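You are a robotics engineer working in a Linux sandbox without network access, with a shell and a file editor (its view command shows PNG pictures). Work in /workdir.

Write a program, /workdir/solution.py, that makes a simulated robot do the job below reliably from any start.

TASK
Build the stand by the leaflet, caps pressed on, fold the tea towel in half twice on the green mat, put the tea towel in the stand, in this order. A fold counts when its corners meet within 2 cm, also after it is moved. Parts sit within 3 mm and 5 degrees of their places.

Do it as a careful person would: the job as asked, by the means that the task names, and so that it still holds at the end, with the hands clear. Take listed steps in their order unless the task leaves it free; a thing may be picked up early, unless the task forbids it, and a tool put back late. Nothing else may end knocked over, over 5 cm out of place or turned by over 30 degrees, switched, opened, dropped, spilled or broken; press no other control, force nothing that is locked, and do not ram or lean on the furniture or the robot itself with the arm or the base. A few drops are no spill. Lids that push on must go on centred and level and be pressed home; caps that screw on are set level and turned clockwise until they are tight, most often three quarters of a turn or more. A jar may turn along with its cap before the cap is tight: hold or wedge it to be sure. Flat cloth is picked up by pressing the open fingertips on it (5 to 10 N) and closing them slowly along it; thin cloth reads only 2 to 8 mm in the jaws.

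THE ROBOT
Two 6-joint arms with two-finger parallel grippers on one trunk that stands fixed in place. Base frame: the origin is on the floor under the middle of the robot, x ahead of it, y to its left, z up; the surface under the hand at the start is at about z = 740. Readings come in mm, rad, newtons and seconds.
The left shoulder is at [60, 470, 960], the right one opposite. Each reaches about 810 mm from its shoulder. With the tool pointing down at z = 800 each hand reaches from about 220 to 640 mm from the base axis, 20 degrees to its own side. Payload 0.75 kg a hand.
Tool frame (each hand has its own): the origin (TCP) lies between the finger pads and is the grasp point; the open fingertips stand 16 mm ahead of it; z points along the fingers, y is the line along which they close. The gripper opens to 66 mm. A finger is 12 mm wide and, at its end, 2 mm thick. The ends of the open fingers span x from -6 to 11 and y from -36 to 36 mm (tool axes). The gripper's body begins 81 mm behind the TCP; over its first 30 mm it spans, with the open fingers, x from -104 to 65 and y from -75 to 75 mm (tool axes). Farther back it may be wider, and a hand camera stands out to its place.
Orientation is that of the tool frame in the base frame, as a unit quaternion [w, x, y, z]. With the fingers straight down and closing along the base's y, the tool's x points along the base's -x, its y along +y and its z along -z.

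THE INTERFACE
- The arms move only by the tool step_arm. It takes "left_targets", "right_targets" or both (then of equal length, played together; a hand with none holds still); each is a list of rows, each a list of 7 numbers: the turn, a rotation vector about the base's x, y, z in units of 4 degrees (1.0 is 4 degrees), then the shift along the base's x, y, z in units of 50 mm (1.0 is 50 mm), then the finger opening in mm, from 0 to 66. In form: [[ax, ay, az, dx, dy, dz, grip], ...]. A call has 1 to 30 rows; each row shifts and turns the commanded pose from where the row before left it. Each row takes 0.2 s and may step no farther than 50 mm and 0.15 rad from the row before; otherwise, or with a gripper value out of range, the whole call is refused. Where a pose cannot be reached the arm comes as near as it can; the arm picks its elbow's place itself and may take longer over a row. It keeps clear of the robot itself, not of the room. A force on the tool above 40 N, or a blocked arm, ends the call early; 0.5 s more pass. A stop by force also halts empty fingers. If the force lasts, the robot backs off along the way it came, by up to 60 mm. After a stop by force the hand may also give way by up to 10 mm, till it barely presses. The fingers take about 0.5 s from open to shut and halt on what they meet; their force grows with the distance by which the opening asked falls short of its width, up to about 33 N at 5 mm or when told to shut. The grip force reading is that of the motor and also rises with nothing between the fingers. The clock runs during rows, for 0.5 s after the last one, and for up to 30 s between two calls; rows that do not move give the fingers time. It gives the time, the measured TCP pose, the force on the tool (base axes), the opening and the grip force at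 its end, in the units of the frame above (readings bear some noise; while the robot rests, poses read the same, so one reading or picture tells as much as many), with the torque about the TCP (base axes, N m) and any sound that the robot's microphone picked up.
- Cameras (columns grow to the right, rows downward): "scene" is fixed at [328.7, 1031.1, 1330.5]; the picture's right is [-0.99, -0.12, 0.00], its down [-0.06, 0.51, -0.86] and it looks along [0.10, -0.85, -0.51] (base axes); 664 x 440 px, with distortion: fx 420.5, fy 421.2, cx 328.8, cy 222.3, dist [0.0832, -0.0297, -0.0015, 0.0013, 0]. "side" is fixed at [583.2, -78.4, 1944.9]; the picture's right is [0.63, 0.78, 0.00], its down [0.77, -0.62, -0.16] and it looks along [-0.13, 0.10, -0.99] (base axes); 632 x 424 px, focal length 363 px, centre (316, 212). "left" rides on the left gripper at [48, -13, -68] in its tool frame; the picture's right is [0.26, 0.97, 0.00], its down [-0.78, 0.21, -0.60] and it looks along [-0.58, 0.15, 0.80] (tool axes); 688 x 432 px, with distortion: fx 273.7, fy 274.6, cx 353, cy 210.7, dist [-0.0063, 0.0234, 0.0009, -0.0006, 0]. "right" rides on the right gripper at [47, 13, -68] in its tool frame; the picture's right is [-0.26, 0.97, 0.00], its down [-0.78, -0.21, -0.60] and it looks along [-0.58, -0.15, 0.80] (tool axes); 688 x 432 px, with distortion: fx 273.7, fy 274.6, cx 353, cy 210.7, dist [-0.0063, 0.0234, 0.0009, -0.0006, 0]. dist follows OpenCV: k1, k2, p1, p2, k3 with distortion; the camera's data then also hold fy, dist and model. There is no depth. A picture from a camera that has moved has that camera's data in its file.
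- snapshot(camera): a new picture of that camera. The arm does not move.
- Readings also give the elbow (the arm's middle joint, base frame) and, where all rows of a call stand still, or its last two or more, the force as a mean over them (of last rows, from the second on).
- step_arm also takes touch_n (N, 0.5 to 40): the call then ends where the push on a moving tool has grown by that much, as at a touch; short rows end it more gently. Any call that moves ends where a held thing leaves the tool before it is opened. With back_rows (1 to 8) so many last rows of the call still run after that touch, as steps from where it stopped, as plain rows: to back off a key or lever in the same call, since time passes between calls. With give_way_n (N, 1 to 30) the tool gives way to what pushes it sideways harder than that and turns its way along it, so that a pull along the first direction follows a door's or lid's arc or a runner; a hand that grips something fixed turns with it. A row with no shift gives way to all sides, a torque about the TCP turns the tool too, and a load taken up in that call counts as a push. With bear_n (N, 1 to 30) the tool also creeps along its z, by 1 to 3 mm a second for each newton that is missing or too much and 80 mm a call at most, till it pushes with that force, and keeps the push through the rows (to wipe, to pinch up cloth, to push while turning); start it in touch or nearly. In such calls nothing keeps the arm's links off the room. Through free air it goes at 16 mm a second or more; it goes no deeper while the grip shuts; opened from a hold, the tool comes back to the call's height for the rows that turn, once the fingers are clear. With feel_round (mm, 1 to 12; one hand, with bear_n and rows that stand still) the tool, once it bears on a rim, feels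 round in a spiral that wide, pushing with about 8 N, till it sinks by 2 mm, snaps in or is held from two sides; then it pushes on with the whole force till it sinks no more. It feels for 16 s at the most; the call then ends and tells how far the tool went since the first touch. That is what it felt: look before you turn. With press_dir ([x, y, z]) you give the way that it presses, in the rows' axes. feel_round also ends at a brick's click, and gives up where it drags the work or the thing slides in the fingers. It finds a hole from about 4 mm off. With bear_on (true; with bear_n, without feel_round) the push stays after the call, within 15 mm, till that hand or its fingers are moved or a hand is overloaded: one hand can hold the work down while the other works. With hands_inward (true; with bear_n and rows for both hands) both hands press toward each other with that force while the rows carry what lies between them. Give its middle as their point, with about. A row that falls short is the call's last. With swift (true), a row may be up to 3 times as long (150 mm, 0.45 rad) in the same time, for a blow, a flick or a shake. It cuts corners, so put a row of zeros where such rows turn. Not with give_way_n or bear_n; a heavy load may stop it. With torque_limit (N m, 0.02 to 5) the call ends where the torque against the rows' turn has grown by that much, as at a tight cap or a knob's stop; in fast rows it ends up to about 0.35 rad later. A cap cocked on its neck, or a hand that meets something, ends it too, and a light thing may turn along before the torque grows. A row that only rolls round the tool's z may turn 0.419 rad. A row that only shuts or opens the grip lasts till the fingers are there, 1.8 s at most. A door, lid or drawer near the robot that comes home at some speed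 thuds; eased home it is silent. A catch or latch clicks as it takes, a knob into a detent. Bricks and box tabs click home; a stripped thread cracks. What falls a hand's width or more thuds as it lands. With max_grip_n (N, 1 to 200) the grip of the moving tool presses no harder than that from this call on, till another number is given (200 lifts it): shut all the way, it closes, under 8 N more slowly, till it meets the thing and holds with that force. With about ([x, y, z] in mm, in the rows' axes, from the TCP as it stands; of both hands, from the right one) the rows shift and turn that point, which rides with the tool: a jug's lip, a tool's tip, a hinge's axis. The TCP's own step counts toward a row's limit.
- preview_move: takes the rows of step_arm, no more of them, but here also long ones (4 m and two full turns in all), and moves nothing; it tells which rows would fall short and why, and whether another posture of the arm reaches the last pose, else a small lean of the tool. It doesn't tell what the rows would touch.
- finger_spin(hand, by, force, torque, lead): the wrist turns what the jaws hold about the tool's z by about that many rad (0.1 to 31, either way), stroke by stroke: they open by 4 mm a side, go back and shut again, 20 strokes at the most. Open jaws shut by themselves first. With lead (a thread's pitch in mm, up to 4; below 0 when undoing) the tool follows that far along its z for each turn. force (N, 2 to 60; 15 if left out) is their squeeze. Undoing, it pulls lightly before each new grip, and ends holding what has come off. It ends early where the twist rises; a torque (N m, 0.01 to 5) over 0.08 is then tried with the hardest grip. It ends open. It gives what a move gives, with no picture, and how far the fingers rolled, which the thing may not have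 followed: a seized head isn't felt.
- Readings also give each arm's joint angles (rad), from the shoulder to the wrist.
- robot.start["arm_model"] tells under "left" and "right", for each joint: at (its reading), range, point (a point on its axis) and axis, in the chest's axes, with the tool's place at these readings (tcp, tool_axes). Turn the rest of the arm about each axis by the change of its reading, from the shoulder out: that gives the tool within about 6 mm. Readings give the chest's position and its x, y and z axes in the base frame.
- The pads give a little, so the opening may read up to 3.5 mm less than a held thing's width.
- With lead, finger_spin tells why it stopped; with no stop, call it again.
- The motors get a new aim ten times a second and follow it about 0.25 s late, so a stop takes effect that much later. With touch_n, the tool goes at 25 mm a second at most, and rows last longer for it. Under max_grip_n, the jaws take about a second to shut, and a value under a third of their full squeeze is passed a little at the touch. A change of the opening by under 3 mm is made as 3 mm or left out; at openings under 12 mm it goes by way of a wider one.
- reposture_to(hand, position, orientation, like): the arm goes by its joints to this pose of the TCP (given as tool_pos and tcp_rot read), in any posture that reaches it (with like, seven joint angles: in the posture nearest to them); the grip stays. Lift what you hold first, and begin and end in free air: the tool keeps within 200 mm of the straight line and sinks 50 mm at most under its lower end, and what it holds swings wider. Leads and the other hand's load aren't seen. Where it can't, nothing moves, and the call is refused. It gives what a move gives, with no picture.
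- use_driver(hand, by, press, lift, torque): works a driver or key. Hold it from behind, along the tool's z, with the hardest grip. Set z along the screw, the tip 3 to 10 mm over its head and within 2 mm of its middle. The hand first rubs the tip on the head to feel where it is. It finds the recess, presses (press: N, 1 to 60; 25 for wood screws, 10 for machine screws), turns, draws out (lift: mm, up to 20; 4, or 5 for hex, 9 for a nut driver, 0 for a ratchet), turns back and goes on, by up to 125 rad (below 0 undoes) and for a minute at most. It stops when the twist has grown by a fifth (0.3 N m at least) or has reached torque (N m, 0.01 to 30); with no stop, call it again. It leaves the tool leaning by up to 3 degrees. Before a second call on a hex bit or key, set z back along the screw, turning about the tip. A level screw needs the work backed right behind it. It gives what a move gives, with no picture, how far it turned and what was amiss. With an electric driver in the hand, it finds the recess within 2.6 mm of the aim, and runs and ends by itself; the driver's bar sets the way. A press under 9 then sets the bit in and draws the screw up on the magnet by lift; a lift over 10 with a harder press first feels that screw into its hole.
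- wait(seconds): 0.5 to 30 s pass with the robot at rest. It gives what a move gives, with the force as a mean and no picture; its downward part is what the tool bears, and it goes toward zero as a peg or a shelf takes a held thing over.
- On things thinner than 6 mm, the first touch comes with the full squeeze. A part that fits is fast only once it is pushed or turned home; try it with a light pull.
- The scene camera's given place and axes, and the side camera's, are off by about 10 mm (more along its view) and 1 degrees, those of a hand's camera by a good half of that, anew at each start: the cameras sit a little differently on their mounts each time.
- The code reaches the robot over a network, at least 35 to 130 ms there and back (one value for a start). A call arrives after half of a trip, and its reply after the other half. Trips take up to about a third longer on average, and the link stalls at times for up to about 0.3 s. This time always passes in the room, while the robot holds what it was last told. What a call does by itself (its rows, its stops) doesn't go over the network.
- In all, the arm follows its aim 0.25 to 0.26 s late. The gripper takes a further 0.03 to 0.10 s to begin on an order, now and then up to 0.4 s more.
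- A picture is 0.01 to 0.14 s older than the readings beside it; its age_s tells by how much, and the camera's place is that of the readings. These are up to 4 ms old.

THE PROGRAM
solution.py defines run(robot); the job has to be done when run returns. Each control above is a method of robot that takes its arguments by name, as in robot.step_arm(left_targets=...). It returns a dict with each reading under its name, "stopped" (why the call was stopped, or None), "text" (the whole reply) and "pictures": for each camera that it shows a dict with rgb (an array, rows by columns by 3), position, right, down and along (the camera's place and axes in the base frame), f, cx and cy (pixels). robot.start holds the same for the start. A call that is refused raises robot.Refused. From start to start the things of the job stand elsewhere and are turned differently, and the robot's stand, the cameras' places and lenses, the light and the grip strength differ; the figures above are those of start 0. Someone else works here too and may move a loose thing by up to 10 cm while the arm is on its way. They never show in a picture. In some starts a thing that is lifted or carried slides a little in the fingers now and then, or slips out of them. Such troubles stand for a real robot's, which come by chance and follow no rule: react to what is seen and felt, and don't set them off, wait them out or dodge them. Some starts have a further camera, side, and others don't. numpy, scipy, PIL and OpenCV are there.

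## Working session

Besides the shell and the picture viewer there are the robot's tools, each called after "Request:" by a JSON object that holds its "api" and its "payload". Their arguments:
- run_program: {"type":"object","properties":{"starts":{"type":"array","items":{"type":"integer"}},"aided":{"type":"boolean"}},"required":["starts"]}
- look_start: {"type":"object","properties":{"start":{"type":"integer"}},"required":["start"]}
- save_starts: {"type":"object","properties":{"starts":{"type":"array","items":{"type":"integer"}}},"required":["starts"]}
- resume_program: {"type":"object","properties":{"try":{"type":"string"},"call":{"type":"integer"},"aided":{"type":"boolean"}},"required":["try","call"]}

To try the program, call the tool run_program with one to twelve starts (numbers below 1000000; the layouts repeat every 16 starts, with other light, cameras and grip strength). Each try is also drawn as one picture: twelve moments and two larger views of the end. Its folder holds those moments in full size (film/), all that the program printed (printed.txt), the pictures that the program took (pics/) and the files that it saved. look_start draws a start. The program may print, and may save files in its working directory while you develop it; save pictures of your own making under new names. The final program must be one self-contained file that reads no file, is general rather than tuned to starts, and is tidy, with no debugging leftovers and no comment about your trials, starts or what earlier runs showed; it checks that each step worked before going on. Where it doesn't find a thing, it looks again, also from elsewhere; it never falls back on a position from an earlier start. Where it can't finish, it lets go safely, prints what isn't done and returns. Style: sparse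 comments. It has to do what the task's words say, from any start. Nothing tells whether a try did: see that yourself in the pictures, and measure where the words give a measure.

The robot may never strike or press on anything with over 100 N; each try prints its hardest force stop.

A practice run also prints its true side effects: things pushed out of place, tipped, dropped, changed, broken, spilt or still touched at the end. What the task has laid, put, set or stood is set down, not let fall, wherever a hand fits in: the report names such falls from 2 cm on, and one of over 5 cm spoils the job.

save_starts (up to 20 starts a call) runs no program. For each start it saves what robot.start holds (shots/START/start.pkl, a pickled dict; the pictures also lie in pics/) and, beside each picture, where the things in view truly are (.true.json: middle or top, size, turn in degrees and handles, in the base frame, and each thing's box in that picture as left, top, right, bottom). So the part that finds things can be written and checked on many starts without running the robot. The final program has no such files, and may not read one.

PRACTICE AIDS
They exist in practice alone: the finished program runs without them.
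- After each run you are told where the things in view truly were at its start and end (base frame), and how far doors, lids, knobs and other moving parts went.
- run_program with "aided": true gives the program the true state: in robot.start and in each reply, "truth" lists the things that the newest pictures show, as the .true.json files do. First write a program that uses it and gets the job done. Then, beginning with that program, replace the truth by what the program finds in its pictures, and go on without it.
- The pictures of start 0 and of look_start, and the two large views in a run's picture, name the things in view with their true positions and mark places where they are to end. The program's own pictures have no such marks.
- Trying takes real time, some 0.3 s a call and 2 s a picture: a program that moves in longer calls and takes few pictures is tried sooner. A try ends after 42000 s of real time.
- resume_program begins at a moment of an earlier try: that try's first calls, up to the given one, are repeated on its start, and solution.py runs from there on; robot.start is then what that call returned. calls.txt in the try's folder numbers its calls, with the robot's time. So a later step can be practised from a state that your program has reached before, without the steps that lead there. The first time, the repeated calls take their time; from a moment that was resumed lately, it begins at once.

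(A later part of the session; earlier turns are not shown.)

```bash
cd /workdir/dev && grep -avE "home|settle|STAND|  check |cal t|   cap |PECK|HELD" ../runs/144_start267/log.txt | sed -n '/TROUBLE 176/,/CHECKPOINT part 6/p' | grep -vE "shot .* (stand|survey|hover|engaged|ref|check) t" | cut -c1-200 | head -130
```

```text
TROUBLE 176 a move was stopped: stopped in row 8 (left hand): the held thing left the tool; the commanded pose is now the measured one | add fetch_and_mount pass_slat hand_over lay_on_swap put travel 
PEEK 177 trouble [[300,243,741],[330,-152,741],[601,-136,741],[572,260,741]] gaps [272,17,0] [271,16,0]
BUILT 0 0.0 0.15 call 186 False
SLATS l(346,436,747)0.99 l(388,444,747)0.99 l(430,451,747)0.98 s(465,498,747)0.97 s(507,506,747)0.96 s(549,513,747)0.94 l(298,307,740)0.84 s(635,466,744)0.70 [578.86 358.99 757.   609.33 299.18 757.  
   shot 218 left bar t 367.0 [364.12 440.77 878.34]
BAR long slat [345.43 436.55 747.64] 100.24 0.99 3
TAKE left long slat 16.9 [ 0.73  2.25 19.85] [-0.  0.]
   shot 230 right bar t 392.1 [294.94   5.3  867.53]
BAR long slat [275.9   11.89 740.71] 89.64 0.99 1
TAKE right long slat 16.9 [-2.02 -1.77 20.08] [-0.  0.]
   SOUND 237 heard: thud
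   STOP stopped in row 12 (right hand): the held thing left the tool; the commanded pose is now the measured one []
TROUBLE 238 a move was stopped: stopped in row 12 (right hand): the held thing left the tool; the commanded pose is now the measured one | add fetch_and_mount mount check_stand look travel move move_t
PEEK 239 trouble [[300,243,741],[330,-152,741],[601,-136,741],[572,260,741]] gaps [272,17,0] [271,16,0]
BUILT 0 0.0 0.18 call 249 False
SLATS l(430,451,747)0.99 l(388,444,747)0.98 s(465,498,747)0.97 s(507,506,747)0.96 s(549,514,747)0.95 l(298,307,740)0.85 s(638,466,740)0.71 [576.95 358.58 757.   609.57 298.89 757.  ]
   shot 280 left bar t 474.8 [552.73  76.44 901.09]
   tipped [609.73 105.79 759.9 ] [0.12 0.03]
BAR tipped long slat [609.73 105.79 759.9 ] -80.14 0.08 1
   shot 283 left bar t 477.0 [546.46  84.59 932.19]
   tipped [621.27 127.3  740.36] [0.13 0.04]
BAR tipped long slat [621.27 127.3  740.36] -80.41 0.13 1
   shot 285 left bar t 478.8 [597.8  111.16 880.4 ]
   tipped [617.57 125.65 739.49] [0.11 0.03]
BAR tipped long slat [621.27 127.3  740.36] -80.41 0.13 1
   shot 288 left bar t 481.6 [612.61 157.82 893.63]
   tipped [616.94 130.28 746.24] [0.99 0.02]
BAR tipped long slat [621.27 127.3  740.36] -80.41 0.13 1
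   shot 291 right bar t 489.5 [ 455.5  -543.01  902.54]
   tipped [ 415.1  -483.51  728.5 ] [0.06 0.55]
BAR tipped long slat [ 457.97 -483.9   745.  ] -2.08 0.0 1
   shot 293 right bar t 490.9 [ 455.52 -537.49  934.94]
   tipped [ 455.74 -423.85  619.27] [0.06 0.57]
BAR tipped long slat [ 457.97 -483.9   745.  ] -2.08 0.0 1
   shot 295 right bar t 492.9 [ 458.67 -464.4   883.32]
   tipped [ 455.65 -485.43  627.65] [0.14 0.59]
BAR tipped long slat [ 457.97 -483.9   745.  ] -2.08 0.0 1
   shot 297 right bar t 495.1 [ 460.94 -394.87  886.81]
   tipped [ 452.85 -546.32  619.56] [0.14 0.7 ]
BAR tipped long slat [ 457.97 -483.9   745.  ] -2.08 0.0 1
   shot 300 left bar t 503.4 [692.15 325.76 891.16]
   tipped [739.89 194.98 698.17] [0.07 0.13]
BAR tipped long slat [736.96 256.69 745.  ] -171.7 0.0 1
   shot 302 left bar t 504.7 [680.56 325.12 920.77]
   tipped [741.91 197.21 690.18] [0.06 0.13]
BAR tipped long slat [736.96 256.69 745.  ] -171.7 0.0 1
   shot 304 left bar t 506.7 [684.75 257.97 874.86]
   tipped [745.56 219.7  697.12] [0.09 0.13]
BAR tipped long slat [736.96 256.69 745.  ] -171.7 0.0 1
   shot 307 left bar t 509.9 [647.66 196.56 874.07]
   tipped [782.16 253.2  675.19] [0.08 0.06]
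BAR tipped long slat [736.96 256.69 745.  ] -171.7 0.0 1
   shot 310 right bar t 518.3 [ 561.71 -144.54  901.42]
   tipped [511.1  -95.17 750.65] [-67.18   0.09]
BAR tipped long slat [554.38 -85.34 745.  ] 7.33 0.0 1
   shot 312 right bar t 519.6 [ 556.59 -142.98  934.38]
   tipped [ 559.76 -111.09  801.68] [-69.22   0.1 ]
BAR tipped long slat [554.38 -85.34 745.  ] 7.33 0.0 1
   shot 314 right bar t 521.6 [531.51 -82.29 881.85]
   tipped [ 539.52 -102.27  790.42] [0.   0.02]
BAR tipped long slat [554.38 -85.34 745.  ] 7.33 0.0 1
   shot 316 right bar t 524.0 [486.19 -43.47 891.61]
   tipped [ 526.76 -100.92  798.82] [0.   0.01]
BAR tipped long slat [554.38 -85.34 745.  ] 7.33 0.0 1
   shot 320 right bar t 531.8 [ 523.45 -323.16  901.65]
   tipped [ 616.48 -325.62  707.44] [0.21 0.31]
BAR tipped long slat [ 584.05 -321.8   745.  ] -90.75 0.0 1
   shot 322 right bar t 533.1 [ 527.99 -322.24  934.55]
   tipped [ 611.84 -330.22  713.87] [0.3  0.25]
BAR tipped long slat [ 584.05 -321.8   745.  ] -90.75 0.0 1
   shot 324 right bar t 535.3 [ 601.79 -324.47  882.18]
   tipped [ 585.65 -309.77  681.12] [0.1  0.17]
BAR tipped long slat [ 584.05 -321.8   745.  ] -90.75 0.0 1
   shot 326 right bar t 536.8 [ 606.53 -343.06  910.1 ]
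   tipped [ 576.44 -319.4   704.02] [0.08 0.2 ]
BAR tipped long slat [ 584.05 -321.8   745.  ] -90.75 0.0 1
   shot 330 left bar t 543.2 [316.32 311.38 871.19]
BAR long slat [298.72 307.11 739.94] 99.65 0.96 1
   STOP stopped in row 2 (left hand): the force on the tool passed its limit at 49 N (the readings are from after the stop); the commanded pose is now the measured one []
TAKE left long slat 16.9 [-0.05  0.81 26.06] [-0.  0.]
   shot 345 right bar t 570.1 [297.43   8.28 869.16]
BAR long slat [275.35  10.61 740.48] 89.74 0.99 1
TAKE right long slat 16.9 [-0.22  0.28 19.09] [-0.  0.]
      pivot 1.03 -0.09
      pivot 1.28 -1.4
      pivot 0.08 -1.24
SEAT [ 0.24 -0.42] [-0.5 -1.   5.5] [ 0.6   0.09 -0.09]
BUILT 1 0.86 0.76 call 374 True
CHECKPOINT part 1 of the stand 374 t 626.6
   shot 376 left bar t 628.9 [406.51 447.72 878.7 ]
BAR long slat [387.75 444.44 748.12] 100.28 0.99 2
TAKE left long slat 16.9 [-0.4   3.02 18.78] [-0.  0.]
   shot 389 right bar t 655.0 [294.92   7.39 868.39]
BAR long slat [276.17  10.66 740.2 ] 89.83 0.99 1
TAKE right long slat 16.9 [-1.54 -1.63 19.68] [-0.  0.]
      pivot 0.31 -0.57
      pivot -0.16 -1.04
      pivot 2.19 -0.53
SEAT [-0.37  0.11] [-0.7 -0.5  5.4] [ 0.03  0.87 -0.13]
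BUILT 2 1.0 0.83 call 416 True
CHECKPOINT part 2 of the stand 416 t 708.6
   shot 419 left bar t 712.0 [482.69 502.13 878.53]
BAR short slat [465.05 498.83 748.18] 100.24 0.98 2
TAKE left short slat 16.9 [-0.98  2.28 19.35] [-0.  0.]
   shot 435 right bar t 741.9 [295.16   5.35 867.36]
BAR short slat [273.03  11.22 738.52] 89.56 0.97 1
TAKE right short slat 16.9 [-2.12 -0.83 18.97] [-0.  0.]
   STOP stopped in row 5 (right hand): the held thing left the tool; the commanded pose is now the measured one []
TROUBLE 443 a move was stopped: stopped in row 5 (right hand): the held thing left the tool; the commanded pose is now the measured one | add fetch_and_mount mount check_stand look travel move move_to
PEEK 444 trouble [[300,243,741],[330,-152,741],[601,-136,741],[572,260,741]] gaps [272,17,0] [271,16,0]
BUILT 2 0.0 0.5 call 454 False
SLATS l(430,451,747)0.99 s(507,506,747)0.96 s(549,514,746)0.94 s(638,466,740)0.67 [578.22 358.88 757.   610.32 299.03 757.  ]
   shot 485 left bar t 822.0 [200.26  18.7  903.9 ]
   tipped [260.34  10.84 742.17] [0.53 0.07]
BAR tipped short slat [260.34  10.84 742.17] 89.85 0.2 1
   shot 488 left bar t 824.3 [205.48  16.95 937.41]
   tipped [259.21  10.17 740.97] [0.33 0.19]
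BAR tipped short slat [259.21  10.17 740.97] 91.16 0.58 1
   shot 490 left bar t 826.3 [279.12  18.33 885.17]
   tipped [264.72  10.16 741.27] [0.06 0.02]
BAR tipped short slat [259.21  10.17 740.97] 91.16 0.58 1
   shot 492 left bar t 828.5 [345.76  26.85 890.33]
   tipped [259.47  12.36 741.18] [0.21 0.13]
BAR tipped short slat [259.21  10.17 740.97] 91.16 0.58 1
TAKE left tipped short slat 16.9 [-1.12  2.92 16.39] [-0.  0.]
   shot 504 right bar t 850.4 [294.68   5.88 867.99]
BAR short slat [278.64  42.21 740.32] 90.27 0.97 1
   shot 507 right bar t 853.8 [295.84  39.68 866.68]
BAR short slat [278.22  41.78 739.37] 90.3 0.97 1
TAKE right short slat 16.9 [-1.21  0.66 19.15] [-0.  0.]
```

```bash
cd /workdir/dev && grep -aE "SLATS|TROUBLE|CHECKPOINT|TAKE|^BAR long" ../runs/144_start267/log.txt | sed -n '/CHECKPOINT part 4/,/CHECKPOINT part 6/p' | cut -c1-170; cat > t126.py <<'EOF'
from lib import *
r=sys.argv[1]; last={}
for s in shots(r):
    T=[(t['name'][:5],tuple(int(v) for v in t['centre']),t['yaw']) for t in (s.truth or []) if 'centre' in t and 'slat' in t['name'] and 'board' not in t['name']]
    for t in T:
        k=(t[0],t[1][0]//8,t[1][1]//8,t[1][2]//3)
        if k not in last and t[1][2]<800: last[k]=1; print(s.n,s.tag,t)
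EOF
python3 t126.py 144_start267 | awk '$1>170 && $1<1060' | grep long | head -30
```

```text
CHECKPOINT part 4 of the stand 610 t 1036.6
BAR long slat [429.75 451.82 747.91] 100.28 0.99 1
TAKE left long slat 16.9 [-0.83  3.04 18.54] [-0.  0.]
BAR long slat [276.2   12.33 740.61] 89.69 0.99 1
TAKE right long slat 16.9 [-2.34  0.37 18.56] [-0.  0.]
CHECKPOINT part 5 of the stand 656 t 1121.4
SLATS s(549,514,747)0.95 s(637,467,743)0.79 l(388,-28,738)0.30 [578.15 358.22 757.   609.45 298.59 757.  ]
BAR long slat [388.48 -28.44 738.57] -127.36 0.0 0
BAR long slat [388.48 -28.44 738.57] -127.36 0.0 0
BAR long slat [388.48 -28.44 738.57] -127.36 0.0 0
TROUBLE 674 a long slat is not where it was | add fetch_and_mount pass_slat measure
SLATS s(549,514,746)0.94 s(638,466,740)0.69 [578.   358.03 757.   610.37 298.4  757.  ]
TROUBLE 761 no long slat was found | add fetch_and_mount pass_slat
SLATS s(549,514,747)0.93 s(636,466,744)0.62 [579.94 358.53 757.   610.29 298.75 757.  ]
TROUBLE 849 no long slat was found | add fetch_and_mount pass_slat
SLATS s(549,514,747)0.94 s(637,466,742)0.72 [577.46 358.67 757.   609.98 298.74 757.  ]
TROUBLE 935 no long slat was found | add fetch_and_mount pass_slat
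SLATS s(549,514,746)0.95 s(638,467,740)0.70 [577.7  358.83 757.   609.48 299.23 757.  ]
TAKE right tipped long slat 9.9 [-2.38 -0.42 19.02] [-0.  0.]
BAR long slat [387.21 -31.84 741.36] 90.16 0.95 1
TAKE right long slat 16.9 [-1.26 -2.26 19.46] [-0.  0.]
CHECKPOINT part 6 of the stand 1044 t 1695.5
184 stand ('long ', (302, 310, 747), -80.0)
230 bar ('long ', (280, 13, 745), -90.0)
236 ref ('long ', (278, 13, 746), -90.0)
247 stand ('long ', (318, -115, 750), -132.0)
372 stand ('long ', (444, -412, 757), 178.0)
414 stand ('long ', (450, -211, 757), 179.0)
654 stand ('long ', (443, -413, 779), 178.0)
1015 bar ('long ', (392, -30, 747), -89.0)
1023 ref ('long ', (389, -30, 747), -90.0)
1042 stand ('long ', (448, -213, 779), 179.0)
```

```bash
cd /workdir/dev && grep -aE "tipped|shot .* bar t|SLATS|TROUBLE" ../runs/144_start267/log.txt | sed -n '/TROUBLE 674/,/TAKE right tipped/p' | grep -aE "^BAR|TROUBLE|SLATS" | awk '{$1="";$2="";$3="";$4=""; print}' | cut -c1-70 | awk 'NR%4==0 || /TROUBLE/' | head -30; grep -aE "tipped|shot .* bar t" ../runs/144_start267/log.txt | tail -8; grep -a "survey t" ../runs/144_start267/log.txt | awk '$2>674 && $2<761 {print $2,$3}' | tr '\n' ' '; sed -n '/^def tipped_guesses/,/^def find_board/p' ../src/e_find.py
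```

```text
    [ 454.87 -487.5 745. ] -2.2 0.0 1
    [274.37 418.3 758.61] -80.61 0.02 1
    [617.99 127.03 735. ] -83.43 0.08 1
    [617.91 -76.01 781.37] -75.86 0.14 1
    [737.61 234.12 745. ] -171.65 0.0 1
    358.53 757. 610.29 298.75 757. ]
    [ 458. -487.47 745. ] -2.35 0.0 1
    [627.59 -82.01 768.42] -76.63 0.09 1
    [618.67 46.47 760.4 ] -82.25 0.11 1
    [268.35 424.07 749.45] -76.15 0.05 1
    [720.07 202. 745. ] -172.64 0.0 1
    [619.4 -51.88 749.8 ] -80.37 0.07 1
    [ 461.85 -484.2 745. ] -2.7 0.0 1
    [596.67 75.46 781.22] -80.48 0.09 1
    [344.13 -40.27 741.55] -137.58 0.09 1
    [280.08 420.04 750.96] -78.51 0.02 1
    358.83 757. 609.48 299.23 757. ]
    [ 452.9 -487.46 745. ] -2.07 0.0 1
    [632.73 -45.89 743.65] -75.87 0.2 1
    [ 312.3 -114.78 743.31] -132.65 0.75 1
   shot 1015 right bar t 1641.6 [407.3  -31.09 870.1 ]
   shot 1046 left bar t 1698.6 [568.05 518.97 877.33]
   shot 1060 right bar t 1726.7 [294.98   6.28 868.49]
   shot 1088 left bar t 1777.2 [647.16 475.36 870.23]
   shot 1091 left bar t 1780.1 [614.79 460.68 929.16]
   shot 1093 left bar t 1782.2 [587.32 453.68 993.28]
   shot 1108 right bar t 1811.5 [295.38   6.   867.82]
   shot 1139 right bar t 1864.3 [ 433.48 -485.03  869.79]
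683 left 685 left 687 left 689 left 691 left 694 left 696 left 698 left 701 right 703 right 706 right 708 right 710 right def tipped_guesses(shot, bar):
    """Where a tipped slat might be, going by straight lines with a strip of its colour and size beside them: (bar, pose, merit)."""
    eye, along = shot.camera[:3, 3], np.arange(-bar.length, bar.length, 2.0)
    lines = [cv2.createLineSegmentDetector().detect(shot.rgb[..., channel] * shot.clear)[0] for channel in (0, 2)]
    window = np.pad(np.pad(np.full(int(bar.span / 2), 2 / bar.span), 10), 10, constant_values=-0.04)
    for first, second in shot.on_plane(np.concatenate(lines), TRAY + 14).reshape(-1, 2, 3):
        if norm(second - first) < 70 or norm((first - eye)[:2]) > 400:
            continue
        line = frame((first + second) / 2, rz(bearing(second - first)))
        line = line @ frame([0, np.sign(apply(inverse(line), eye)[1]) * SLAT_HEIGHT / 2, 0])
        _, aside, above = apply(inverse(line), eye)
        across = np.sign(aside) * np.array([-8.5, 0, 8.5, 8.5 + bar.height * abs(aside) / above])
        lanes = apply(line, np.stack(np.broadcast_arrays(along, across[:, None], 0), -1))
        shades, colours = lookup(shot.smooth, shot.project(lanes)), shot.colour_at(lanes[1])
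        steps = norm(shades - shades[1], axis=2) / (norm(shades + shades[1], axis=2) + 1)
        merits = np.tanh(np.minimum(steps[0], steps[2:].max(0)) / 0.07) * (colours == bar.colour)
        merits = np.convolve(np.where(colours == UNSEEN, 0.5, merits), window, 'same')
        if merits.max() > 0.5:
            yield bar, line @ frame([along[merits.argmax()], 0, -bar.height]), 0.7 * merits.max()


def find_tipped(shot, bar, guess):
    """The tipped slat near guess, going by the holes that it shows to a slanted view, and its merit."""
    eye, holes, depths = shot.camera[:3, 3], [], []
    x, y = np.meshgrid(np.arange(-50, 50, 0.5), np.arange(-20, 20, 0.5))
    for end in (-1, 1):
        spots = apply(guess, np.stack([x + end * bar.span / 2, y, 0 * x + bar.height / 2], -1))
        green = cv2.GaussianBlur(lookup(shot.smooth[..., 1], shot.project(spots)), (0, 0), 3)
        coloured = np.uint8(shot.colour_at(spots) == bar.colour)
        solid = green * coloured * cv2.dilate(cv2.erode(coloured, np.ones((9, 9))), np.ones((29, 29)))
        depth = 1 - (green + 1) / (np.minimum(np.roll(solid, 15, 1), np.roll(solid, -15, 1)) + 1)
        holes.append(spots.reshape(-1, 3)[depth.argmax()])
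        depths.append(depth.max())
    first, second = eye + (holes - eye) * bar.span / norm(holes[1] - holes[0])
    pose = frame((first + second) / 2, rz(bearing(second - first)))
    pose = pose @ frame([0, -4 * np.sign(apply(inverse(pose), eye)[1]), -bar.height / 2])
    say('   tipped', pose[:3, 3], np.array(depths))  #dev
    return pose, 3 * min(depths) * (-8 < pose[2, 3] - TABLE < 50)


def distinct(found):
    slats = []
    for bar, pose, merit in sorted(found, key=lambda slat: -slat[2]):
        if not any(lies_along(bar, pose, other, 14 if merit > 0.7 else 24) for _, other, _ in slats):
            slats.append((bar, pose, merit))
    return slats


def lies_along(bar, pose, other, within):
    ends = apply(inverse(other) @ pose, bar.holes)
    return abs(ends[:, 1].mean()) < within and abs(ends[:, 0].mean()) < bar.span / 2 and np.ptp(ends[:, 1]) < 50


def find_board(shot, bar, near):
```

```bash
cd /workdir/dev && cat > t127.py <<'EOF'
from lib import *
S=[s for s in shots('144_start267') if 683<=s.n<=710 and s.tag=='survey']
G=[]
for s in S:
    for b,p,m in tipped_guesses(s,TIPPED[LONG]): G.append((b,p,m)); print(s.n,p[:2,3].round(),round(float(deg(bearing(p[:,0])))),round(float(m),2))
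print([(p[:2,3].round().tolist(),round(float(m),2)) for b,p,m in distinct(G)])
S=[s for s in S if s.n in (698,703,706,708)]
grid([s.rgb for s in S],cols=2,labels=[s.n for s in S],scale=0.8)
EOF
python3 t127.py | tail -40
```

```text
696 [556. -85.] 7 0.37
696 [279. 188.] -176 0.36
696 [616.  62.] -81 0.44
696 [605.  77.] 91 0.37
698 [335. -72.] -133 0.42
698 [530. 202.] -179 0.36
698 [608.  62.] -81 0.37
698 [595.  75.] 97 0.37
698 [ 207. -176.] -36 0.35
698 [529. 204.] -178 0.44
698 [332. -76.] -133 0.41
698 [331. -77.] -132 0.41
698 [608.  60.] -81 0.37
698 [285. 388.] 100 0.37
698 [288. 387.] -80 0.44
701 [ 583. -329.] -91 0.55
701 [622.  37.] -82 0.35
701 [ 577. -467.] -92 0.41
701 [622.  37.] -82 0.35
701 [ 578. -441.] -92 0.5
703 [ 410. -465.] -2 0.36
703 [638. -94.] -82 0.44
703 [ 412. -400.] -2 0.42
703 [617.  73.] 92 0.36
703 [627. -40.] 96 0.45
703 [638. -95.] -82 0.44
703 [ 452. -419.] 178 0.44
703 [ 407. -408.] 178 0.37
703 [ 412. -400.] -2 0.42
706 [344. -82.] 48 0.39
706 [ 448. -468.] -2 0.42
706 [ 460. -413.] 180 0.4
706 [ 456. -219.] -2 0.4
706 [ 170. -258.] -132 0.38
706 [346. -81.] 47 0.49
706 [ 487. -411.] 178 0.48
706 [345. -79.] 48 0.36
706 [ 267. -432.] -2 0.37
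708 [ 455. -484.] -2 0.46
[([583.0, -329.0], 0.55), ([346.0, -81.0], 0.49), ([487.0, -411.0], 0.48), ([455.0, -484.0], 0.46), ([627.0, -40.0], 0.45), ([288.0, 387.0], 0.44), ([529.0, 204.0], 0.44), ([737.0, 234.0], 0.44), ([643.0, 333.0], 0.43), ([577.0, -467.0], 0.41), ([456.0, -219.0], 0.4), ([729.0, 258.0], 0.4), ([170.0, -258.0], 0.38), ([621.0, 93.0], 0.37), ([556.0, -85.0], 0.37), ([335.0, 277.0], 0.37), ([267.0, -432.0], 0.37), ([279.0, 188.0], 0.36), ([418.0, 129.0], 0.35), ([207.0, -176.0], 0.35)]
```

View /workdir/view/a.png

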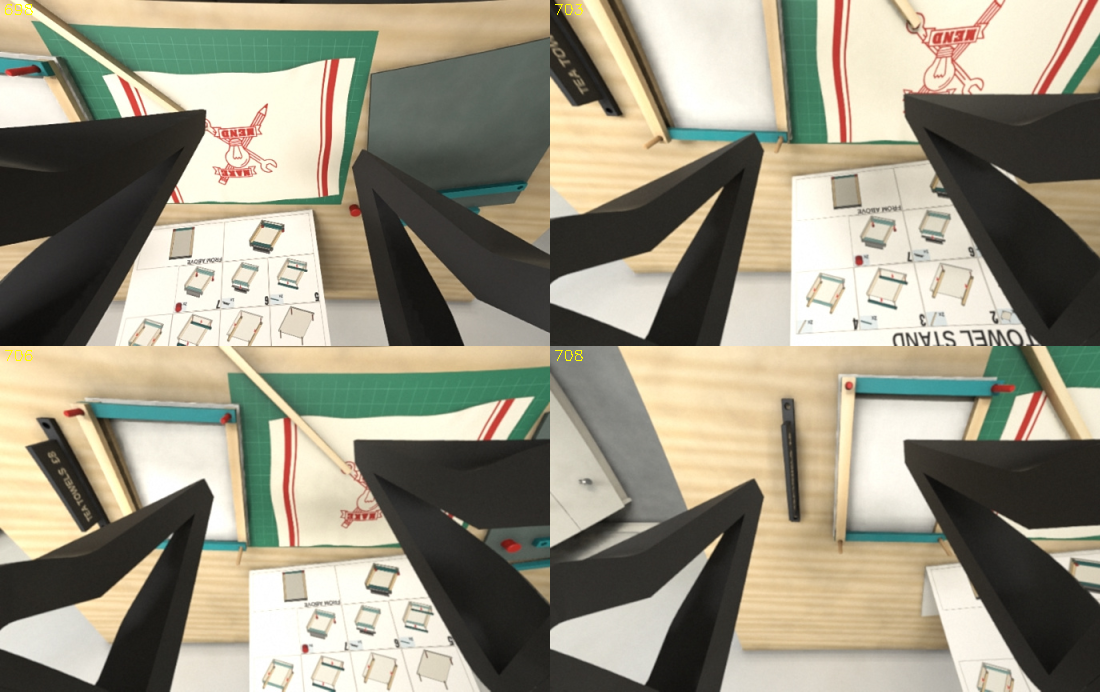

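```bash
cd /workdir/dev && grep -avE "home|STAND|  check |cal t|   cap |PECK|HELD" ../runs/144_start269/log.txt | sed -n '/TROUBLE 324/,/CHECKPOINT/p' | grep -vE "shot .* (stand|survey|hover|engaged|ref|check) t" | cut -c1-170 | head -70; python3 t126.py 144_start269 | awk '$1>300 && $1<520' | grep short
```

```text
TROUBLE 324 a move was stopped: stopped in row 11 (left hand): the held thing left the tool; the commanded pose is now the measured one | add fetch_and_mount pass_slat ha
PEEK 325 trouble [[299,216,741],[309,-182,741],[584,-180,741],[572,215,741]] gaps [273,-1,0] [275,2,0]
BUILT 3 0.0 0.37 call 334 False
SLATS l(411,473,750)0.99 l(368,475,749)0.98 s(583,506,750)0.96 s(747,442,740)0.94 s(424,340,754)0.44 [456.63 327.1  757.   571.81 327.76 757.  ]
   shot 365 left bar t 616.5 [374.86 385.83 905.7 ]
   tipped [427.47 374.48 750.92] [0.13 0.56]
BAR tipped short slat [427.47 374.48 750.92] -91.59 0.4 1
   shot 367 left bar t 617.8 [379.97 386.66 936.56]
   tipped [428.21 371.31 746.7 ] [0.04 0.43]
BAR tipped short slat [427.47 374.48 750.92] -91.59 0.4 1
   shot 369 left bar t 619.8 [453.61 383.92 884.95]
   tipped [433.2  374.01 749.53] [0.02 0.04]
BAR tipped short slat [427.47 374.48 750.92] -91.59 0.4 1
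   shot 371 left bar t 621.9 [522.95 380.67 886.64]
   tipped [429.01 375.82 749.51] [0.56 0.3 ]
BAR tipped short slat [429.01 375.82 749.51] -92.15 0.91 1
   STOP stopped in row 1 (left hand): the force on the tool passed its limit at 60 N (the readings are from after the stop); the commanded pose is now the measured one []
TAKE left tipped short slat 36.5 [-0.83  1.16 21.79] [-0.  0.]
TROUBLE 379 the left hand missed a tipped short slat | add fetch_and_mount pass_slat hand_over take
PEEK 380 trouble [[299,216,741],[309,-182,741],[584,-180,741],[572,215,741]] gaps [273,-1,0] [275,2,0]
BUILT 3 0.0 0.37 call 387 False
SLATS l(396,475,750)0.98 l(368,475,750)0.98 s(583,506,749)0.95 s(746,442,740)0.93 s(432,376,742)0.50 [456.59 327.38 757.   571.89 327.3  757.  ]
   shot 418 left bar t 694.4 [371.08 384.32 905.1 ]
   tipped [429.05 374.38 750.91] [0.57 0.17]
BAR tipped short slat [429.05 374.38 750.91] 87.69 0.5 1
   shot 420 left bar t 695.7 [375.28 385.21 935.97]
   tipped [429.18 372.3  746.7 ] [0.45 0.11]
BAR tipped short slat [429.05 374.38 750.91] 87.69 0.5 1
   shot 422 left bar t 697.6 [449.16 380.77 884.36]
   tipped [428.97 376.58 754.09] [0.07 0.02]
BAR tipped short slat [429.05 374.38 750.91] 87.69 0.5 1
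   shot 424 left bar t 699.7 [519.52 378.87 887.27]
   tipped [430.03 375.79 748.54] [0.19 0.58]
BAR tipped short slat [430.03 375.79 748.54] 86.98 0.57 1
TAKE left tipped short slat 9.9 [-0.83  1.04 19.43] [-0.  0.]
   shot 435 right bar t 723.1 [404.74 -32.48 869.47]
BAR short slat [390. -30. 743.] 90.0 0.0 0
   shot 439 right bar t 727.3 [363.94 -30.87 930.82]
BAR short slat [390. -30. 743.] 90.0 0.0 0
   shot 441 right bar t 730.7 [344.6  -31.44 996.44]
BAR short slat [390. -30. 743.] 90.0 0.0 0
TROUBLE 441 a short slat is not where it was | add fetch_and_mount take_to_mount measure
PEEK 442 trouble [[299,216,741],[309,-182,741],[584,-180,741],[572,215,741]] gaps [273,-1,0] [275,2,0]
BUILT 3 0.0 0.38 call 449 False
SLATS l(396,474,750)0.99 l(368,475,750)0.98 s(583,506,750)0.96 s(746,442,740)0.93 s(396,-14,734)0.43 [456.47 326.98 757.   571.97 327.09 757.  ]
   shot 480 right bar t 795.7 [333.22 -30.21 901.68]
   tipped [392.28 -29.99 743.08] [0.5  0.52]
BAR tipped short slat [392.28 -29.99 743.08] 89.79 1.51 1
TAKE right tipped short slat 9.9 [-4.6  -1.43 18.54] [-0.  0.]
   shot 493 right bar t 819.6 [406.51 -31.87 870.95]
BAR short slat [385.11 -31.53 740.53] 89.85 0.92 1
      settle [ 3.    1.19  4.09  0.29 -0.3  -0.08]
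      settle [-0.16 -0.74  3.41 -0.2   0.18 -0.08]
TAKE right short slat 16.9 [-3.86  0.15 17.78] [-0.  0.]
      pivot 0.3 0.78
SLID
   shot 522 right bar t 866.1 [302.54   7.   865.65]
BAR short slat [281.28   8.63 739.85] 89.9 0.96 1
      settle [ 1.13  2.29  3.89  0.73 -0.11 -0.12]
      settle [ 0.02  1.62  2.66  0.48  0.13 -0.28]
TAKE right short slat 16.9 [-2.09  1.08 18.09] [-0.  0.]
      pivot -1.68 -0.52
      pivot -0.08 -0.12
SEAT [ 0.7  -0.61] [ 0.6 -0.8  4.9] [-0.23 -0.13  0.04]
BUILT 4 1.0 0.82 call 548 True
CHECKPOINT part 4 of the stand 548 t 912.7
310 stand ('short', (539, -342, 768), -89.0)
332 stand ('short', (426, 372, 758), -92.0)
435 bar ('short', (388, -33, 750), -91.0)
493 bar ('short', (379, -35, 747), -91.0)
501 ref ('short', (379, -36, 746), -90.0)
518 stand ('short', (275, 5, 745), -90.0)
```

```bash
cd /workdir && python3 - <<'EOF'
exec(open('dev/ed.py').read())
sub('src/g_build.py',
 ("""            for guess in [pose for kind, pose, _ in guesses if kind.tipped][:5]:
""","""            guesses = [pose for kind, pose, _ in guesses if kind.tipped]
            for guess in sorted(guesses, key=lambda pose: sum(lies_along(bar, pose, other, 14) for other in self.refuted))[:5]:
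"""),
 ("""                except Trouble:
                    self.rest(arm)
        return None""","""                except Trouble:
                    self.refuted.append(guess)
                    self.rest(arm)
        return None"""),
 ("self.slats, self.caps, self.built, self.capped = [], [], [], []","self.slats, self.caps, self.refuted, self.built, self.capped = [], [], [], [], []"),
 ("for x in (600, 450, 300)]","for x in (570, 400, 230)]"))
sub('src/i_run.py',("[False] + 5 * [True]","[False] + 7 * [True]"))
sub('src/h_towel.py',("release=(3, 3, 0)","release=(2, 1, 0)"),
 ("""        widths = np.linspace(10 + travel, 10, 9)
        for pitch in sorted(rad(np.arange(-20, 41, 2.5)), key=abs):
""","""        for gap, pitch in itertools.product((10, 16, 24, 36), sorted(rad(np.arange(-20, 41, 2.5)), key=abs)):
            widths = np.linspace(min(gap + travel, OPEN), gap, 9)
"""))
EOF
cat dev/t124.py | head -30; cat dev/devtools.py
```

```text
from lib import *
import re
rng=np.random.default_rng(0)
for d in sorted(glob.glob('/workdir/runs/13[6-9]*')+glob.glob('/workdir/runs/14*')):
    try: L=open(d+'/log.txt').read().split('\n')
    except: continue
    ns={int(L[i-1].split()[1]):L[i+1] for i,l in enumerate(L) if l.startswith('   tipped')}
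    if not ns: continue
    out=[]
    for e in raw_records(d):
        if e[0]=='shot' and e[1] in list(ns)[:4] and e[8]:
            s=shot_of(e); bar=LONG if 'long' in ns[e[1]] else SHORT
            T=[t for t in s.truth if t['name']==bar.name and 70<t.get('tilt',0)<110]
            if not T: continue
            t=T[0]; true=frame(np.array(t['centre'])-9*UP,rz(rad(t['yaw'])))
            p,m=find_tipped(s,TIPPED[bar],true@frame(rng.normal(size=3)*[10,3,3]))
            out.append('%s %.1f'%((inverse(true)@p)[:3,3].round(),m))
    print(d[14:],*out)
def watch(rig, arm, target, heading, distance, tilt):
    rig.travel(arm, view_pose(arm, target, heading, distance, 10, tilt), opening=66)
    rig.watcher = arm.name

def peek(rig, tag, cams=('scene',)):
    cams = ([rig.watcher] if getattr(rig, 'watcher', None) else []) + list(cams)
    for c in cams:
        r = rig.robot.snapshot(camera=c); rig.calls += 1
        keep('peek', tag, c, packed(r['pictures'][c]['rgb']))
    rig.truth = r.get('truth')
    for t in rig.truth or []:
        if t['name'] == 'tea towel':
            c = np.array(t['own_corners'])
            f = lambda v: str(np.round(v).astype(int).tolist()).replace(' ', '')
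            say('PEEK', rig.calls, tag, f(c), 'gaps', f(c[3] - c[0]), f(c[2] - c[1]), *(['second', f(c[0] - c[1]), f(c[3] - c[2]), 'worst', round(max(norm(a - b) for a in c for b in c))] if norm(c[0] - c[1]) < 100 else []))
            return np.array(t['own_corners'])

def run_number():
    import os
    return int(os.path.basename(os.getcwd()).split('_')[0])

def start_number():
    import os
    return int(os.path.basename(os.getcwd()).split('start')[1].split('_')[0])

def checkpoint(job, tag):
    state = {k: v for k, v in vars(job).items() if k not in ('robot', 'reply', 'left', 'right', 'arms', 'built', 'slats', 'truth')}
    state.update(built=len(job.built), left=vars(job.left), right=vars(job.right))
    pickle.dump(state, open(f'state_{job.calls}.pkl', 'wb')); say('CHECKPOINT', tag, job.calls, 't', job.clock)

def restored(cls, robot, run, call):
    class R:
        start = pickle.load(open(f'/workdir/shots/{start_number() % 16}/start.pkl', 'rb'))
    job = cls(R); job.robot = robot
    state = pickle.load(open(f'/workdir/runs/{run:03d}_start{start_number()}/state_{call}.pkl', 'rb'))
    for arm in job.arms: vars(arm).update(state.pop(arm.name))
    vars(job).update(state); job.built = LEAFLET[:job.built]
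    return job
```

```bash
cd /workdir && cat > dev/e65.py <<'EOF'
def run(robot):
    try:
        self = restored(Job, robot, 144, 658)
        for arm in self.arms: self.aim_at(arm, arm.aim)
        def caps():
            peek(self, 'cap'); say('TRUE', [(t['centre'], t.get('tilt')) for t in self.truth if 'cap' in t['name']])
        caps()
        self.snaps = len(self.capped)
        self.press_cap(CAP_SEATS[0])
        self.rest(self.right); caps()
        self.cap_sits(CAP_SEATS[0]); say('TRUE', [t for t in self.truth if 'cap' in t['name']])
    except Exception:
        say(traceback.format_exc())
EOF
python3 dev/build.py dev/devtools.py dev/e65.py; grep CHECKPOINT runs/144_start261/log.txt | tail -2
```

```text
CHECKPOINT the second fold 918 t 1612.4
CHECKPOINT smoothing the hem 946 t 1654.7
```

Request:
{"api": "resume_program", "payload": {"try": "144_start266", "call": 658, "aided": true}}

```text
start 266: the program ran to its end; ended at 1197 s after 23 calls; force stops 0; side effects: none; picture: runs/145_start266/film.png
truly, at the start (base frame, mm): stand middle [441.0, -409.0, 779.0], turned -89.0 degrees; long slat middle [285.0, 395.0, 754.0], turned -90.0 degrees; long slat middle [328.0, 395.0, 754.0], turned -90.0 degrees; long slat middle [371.0, 395.0, 754.0], turned -90.0 degrees; long slat middle [413.0, 395.0, 754.0], turned -90.0 degrees; short slat middle [456.0, 435.0, 754.0], turned -90.0 degrees; short slat middle [499.0, 435.0, 754.0], turned -90.0 degrees; short slat middle [630.0, 238.0, 753.0], turned -7.0 degrees; short slat middle [728.0, 476.0, 745.0], turned -80.0 degrees; price board middle [441.0, -409.0, 778.0], turned -89.0 degrees; dowel cap middle [480.0, 270.0, 758.0], turned -90.0 degrees; dowel cap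 middle [655.0, 333.0, 749.0], turned 128.0 degrees; tea towel middle [415.0, -22.0, 741.0], its own corners [[251.0, 170.0, 741.0], [294.0, -228.0, 741.0], [570.0, -210.0, 741.0], [528.0, 189.0, 741.0]], 100% lying open; green mat top [435.0, -20.0, 740.0], turned -90.0 degrees; stand top [441.0, -409.0, 752.0], turned -89.0 degrees; slat board middle [435.0, 395.0, 744.0], turned -90.0 degrees
truly, at the end (base frame, mm): stand middle [439.0, -409.0, 779.0], turned -89.0 degrees; long slat middle [441.0, -509.0, 757.0], turned -179.0 degrees; long slat middle [438.0, -310.0, 757.0], turned -179.0 degrees; long slat middle [441.0, -509.0, 779.0], turned -179.0 degrees; long slat middle [438.0, -309.0, 779.0], turned -179.0 degrees; short slat middle [569.0, -408.0, 768.0], turned -89.0 degrees; short slat middle [309.0, -412.0, 768.0], turned -89.0 degrees; short slat middle [309.0, -412.0, 790.0], turned -89.0 degrees; short slat middle [568.0, -408.0, 790.0], turned -89.0 degrees; price board middle [568.0, -408.0, 822.0], turned -89.0 degrees; dowel cap middle [310.0, -511.0, 808.0], turned 173.0 degrees; dowel cap middle [655.0, 333.0, 749.0], turned 128.0 degrees; tea towel middle [448.0, -7.0, 741.0], its own corners [[301.0, 196.0, 741.0], [312.0, -203.0, 741.0], [586.0, -203.0, 741.0], [575.0, 196.0, 741.0]], 100% lying open; green mat top [435.0, -20.0, 740.0], turned -90.0 degrees; stand top [439.0, -409.0, 752.0], turned -89.0 degrees; slat board middle [435.0, 395.0, 744.0], turned -90.0 degrees
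```

```bash
cd /workdir && cut -c1-330 runs/145_start266/log.txt; cd dev; python3 - <<'EOF'
from lib import *
S=[s for s in shots('145_start266') if s.tag=='cap']+[s for s in shots('144_start266') if s.n in (652,654)]
def crop(s):
    u,v=s.project(np.array([310.,-511,804])).astype(int); return cv2.resize(np.pad(s.rgb,((60,60),(60,60),(0,0)))[v:v+120,u:u+120],None,fx=3.5,fy=3.5,interpolation=cv2.INTER_CUBIC)
grid([crop(s) for s in S],cols=4,labels=[s.n for s in S],scale=0.8)
EOF
```

```text
PEEK 661 cap [[301,196,741],[312,-203,741],[586,-203,741],[575,196,741]] gaps [274,0,0] [274,0,0]
TRUE [([310.0, -511.0, 808.0], 0), ([655.0, 333.0, 749.0], 0)]
      settle [ 0.81  0.52  1.15 -0.08 -0.05  0.37]
      settle [ 0.58  0.04  0.93 -0.18  0.07  0.37]
   press 5 [-1.24  0.47  0.01] [ 0.04  0.08 -0.29] [-3.1 -1.  20.6]
   press 8 [-1.24  0.47  0.  ] [ 0.04  0.08 -0.29] [-2.6 -2.1 19.4]
   press 12 [-1.34  0.47 -0.  ] [ 0.04  0.08 -0.29] [-3.  -2.4 20. ]
   press 16 [-1.24  0.47  0.  ] [ 0.04  0.08 -0.4 ] [ 0.4 -1.9 19.8]
   press 20 [-1.24  0.47  0.  ] [ 0.04  0.08 -0.4 ] [-2.9 -1.5 27.4]
   press 25 [-1.14  0.57 -0.1 ] [ 0.04  0.08 -0.4 ] [-2.2 -2.5 31.6]
   press 30 [-1.17  0.56  0.09] [-0.08 -0.01 -0.63] [-0.2 -3.  32.7]
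PROUD 3.74
PEEK 677 cap [[301,196,741],[312,-203,741],[586,-203,741],[575,196,741]] gaps [274,0,0] [274,0,0]
TRUE [([310.0, -511.0, 808.0], 0), ([655.0, 333.0, 749.0], 0)]
   shot 679 right cap t 1194.0 [ 325.26 -513.08  892.19]
   shot 681 right cap t 1196.4 [ 271.24 -524.87  911.94]
   cap [0.95 0.92 0.87 0.87 0.86 0.88 0.88 0.83] [0.98 0.9  0.86 0.86 0.86 0.9  0.9  0.83]
CAP [ 312.7  -508.79  806.61] [0. 0. 1.] 0.95
CAPPED [0.96 0.7  1.5 ] 0.95
TRUE [{'name': 'dowel cap', 'centre': [310.0, -511.0, 808.0], 'size': [24.0, 24.0, 19.0], 'yaw': 173.0, 'tilt': 0, 'foot_top_z': [798.0, 817.0]}, {'name': 'dowel cap', 'centre': [655.0, 333.0, 749.0], 'size': [24.0, 24.0, 19.0], 'yaw': 128.0, 'tilt': 0, 'foot_top_z': [740.0, 759.0]}]
```

View /workdir/view/a.png

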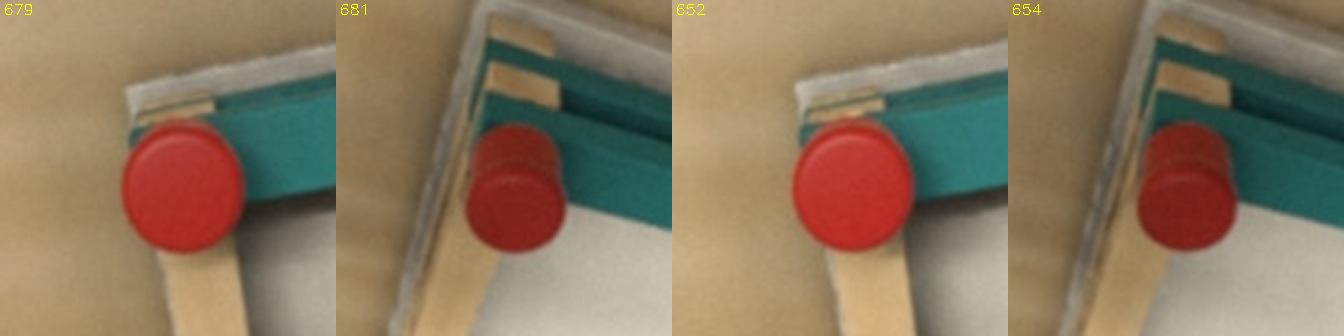

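```bash
cd /workdir
cat > dev/e66.py <<'EOF'
FROM = (144, 'smoothing the hem')
def run(robot):
    try:
        run, tag = FROM
        call = [int(l.split(' t ')[0].split()[-1]) for l in open(f'/workdir/runs/{run:03d}_start{start_number()}/log.txt') if l.startswith('CHECKPOINT ' + tag)][0]
        job = restored(Job, robot, run, call)
        for arm in job.arms: job.aim_at(arm, arm.aim)
        steps = job.steps()
        job.work(steps[[name for name, _ in steps].index(tag) + 1:] + [('final', lambda: (peek(job, 'final'), None)[1])])
    except Exception:
        say(traceback.format_exc())
EOF
python3 dev/build.py dev/devtools.py dev/e66.py
```

```text
(no output)
```

Request:
{"api": "resume_program", "payload": {"try": "144_start261", "call": 946, "aided": true}}

```text
start 261: the program ran to its end; ended at 1921 s after 178 calls; force stops 0; side effects: none; picture: runs/146_start261/film.png
truly, at the start (base frame, mm): stand middle [500.0, -488.0, 779.0], turned -97.0 degrees; long slat middle [338.0, 315.0, 754.0], turned -89.0 degrees; long slat middle [380.0, 316.0, 754.0], turned -89.0 degrees; long slat middle [423.0, 316.0, 754.0], turned -89.0 degrees; long slat middle [466.0, 317.0, 754.0], turned -89.0 degrees; short slat middle [508.0, 357.0, 754.0], turned -89.0 degrees; short slat middle [551.0, 358.0, 754.0], turned -89.0 degrees; short slat middle [594.0, 358.0, 754.0], turned -89.0 degrees; short slat middle [723.0, 323.0, 751.0], turned 159.0 degrees; price board middle [500.0, -488.0, 778.0], turned -97.0 degrees; dowel cap middle [534.0, 192.0, 758.0], turned -89.0 degrees; dowel cap middle [708.0, 175.0, 749.0], turned 138.0 degrees; tea towel middle [446.0, -78.0, 741.0], its own corners [[371.0, 160.0, 753.0], [257.0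, -220.0, 727.0], [515.0, -311.0, 741.0], [633.0, 72.0, 741.0]], 100% lying open; green mat top [485.0, -120.0, 740.0], turned -90.0 degrees; stand top [500.0, -488.0, 752.0], turned -97.0 degrees; slat board middle [488.0, 317.0, 744.0], turned -89.0 degrees
truly, at the end (base frame, mm): stand middle [487.0, -485.0, 779.0], turned -96.0 degrees; long slat middle [476.0, -585.0, 757.0], turned 174.0 degrees; long slat middle [498.0, -386.0, 757.0], turned 174.0 degrees; long slat middle [477.0, -584.0, 779.0], turned 174.0 degrees; long slat middle [498.0, -385.0, 779.0], turned 174.0 degrees; short slat middle [616.0, -499.0, 768.0], turned -96.0 degrees; short slat middle [357.0, -472.0, 768.0], turned -96.0 degrees; short slat middle [617.0, -499.0, 790.0], turned -96.0 degrees; short slat middle [356.0, -472.0, 790.0], turned 84.0 degrees; price board middle [616.0, -499.0, 822.0], turned -96.0 degrees; dowel cap middle [347.0, -571.0, 806.0], turned 176.0 degrees; dowel cap middle [368.0, -372.0, 806.0], turned 73.0 degrees; tea towel middle [481.0, -484.0, 758.0], its own corners [[389.0, -409.0, 753.0], [413.0, -415.0, 770.0], [395.0, -414.0, 770.0], [391.0, -414.0, 755.0]], 25% lying open; green mat top [485.0, -120.0, 740.0], turned -90.0 degrees; stand top [487.0, -485.0, 752.0], turned -96.0 degrees; slat board middle [488.0, 317.0, 744.0], turned -89.0 degrees
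```

```bash
cd /workdir/dev && grep -aE "OPEN|JOG|TROUBLE|INSIDE|FOLDED|CLOSED|SCOOP" ../runs/146_start261/log.txt | cut -c1-170; python3 t119.py 146; python3 t103.py jogged,steered,stowed,final 146; python3 - <<'EOF'
from lib import *
S=[s for s in shots('146_start261') if s.tag in('open','stowed')]
print([(s.n,s.tag) for s in S])
S=[s for s in S if s.tag=='open']+S[-2:]
grid([s.rgb for s in S],cols=3,labels=[s.n for s in S],scale=0.66)
EOF
```

```text
OPEN left [463.43 -14.36] 4.33 0.64 3.0 ledge 11.0 short 25.5
JOG [-1.43  0.34  1.2 ] 40.0 34.3
OPEN left [485.82 -27.03] 4.33 0.63 13.0 ledge 7.0 short 26.5
JOG [-3.03 -3.74  1.61] 40.0 36.0
OPEN left [479.68  -2.41] 4.33 0.89 2.0 ledge 7.25 short 13.5
JOG [ 0.74 -2.3   2.69] 20.0 10.5
OPEN left [474.29   6.59] 4.33 0.88 0.0 ledge 8.0 short 7.5
FOLDED [408. -96. 741.] 2.0 0.89 moved [19.91 19.69]
CLOSED [ 512.33 -311.86  741.  ] 44.0 0.72 moved [7.49 0.68]
SCOOP3 [ 1.7   1.   -0.1  16.6  -0.14 -0.29  0.12]
INSIDE [21.2  -0.65] 74.0 80.35 0.82 [-66.  85. 132.  52. -89. -53. 108. -86.]
INSIDE [15.57 -4.3 ] 80.0 86.35 0.84 [-80.  72. 120.  59. -89. -68. 111. -81.]
INSIDE [15.57 -4.3 ] 80.0 86.35 0.84 [-80.  72. 120.  59. -89. -68. 111. -81.]
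OPEN right [ 417.76 -402.56] 80.0 0.78 -2.0 ledge 11.5 short 30.5
JOG [ -2.48 -10.95   2.89] 0.0 9.5
OPEN right [ 416.14 -408.88] 80.0 0.89 -1.0 ledge 1.0 short 29.5
JOG [1.44 0.32 4.64] -2.5 9.2
OPEN right [ 389.38 -401.11] 80.0 0.7 -2.0 ledge 5.0 short 17.5
INSIDE [-9.61  4.97] 86.0 92.35 0.82 [-112.   71.   87.   79. -107.  -69.   93.  -61.]
146 261 l short 26 moved   -5  -4  -7  -6  z    4   8  tip z 1.2 pitch 40
146 261 l short 26 moved   12  17  26  23  z   23  24  tip z 1.6 pitch 40
146 261 l short 14 moved    4   7   7  17  z    7   8  tip z 2.7 pitch 20
146 261 r short 30 moved    3   2   2   1  z    7  10  tip z 2.9 pitch  0
146 261 r short 30 moved   28  30  36  36  z   17  17  tip z 4.6 pitch -2
261 |s   4  15   6 e   5   3  -4 z 8 w17:31 |s   5  17   9 e   2   0 -15 z 8 w19:41 |s  -4  -2 -11 e  -5 -14 -32 z10 w35:41 |s  -5  -5  -4 e  -2  -6 -24 z17 w30:41
[(950, 'open'), (965, 'open'), (983, 'open'), (999, 'open'), (1059, 'stowed'), (1061, 'stowed'), (1071, 'stowed'), (1073, 'stowed'), (1077, 'stowed'), (1079, 'stowed'), (1082, 'open'), (1098, 'open'), (1114, 'open'), (1119, 'stowed'), (1121, 'stowed')]
```

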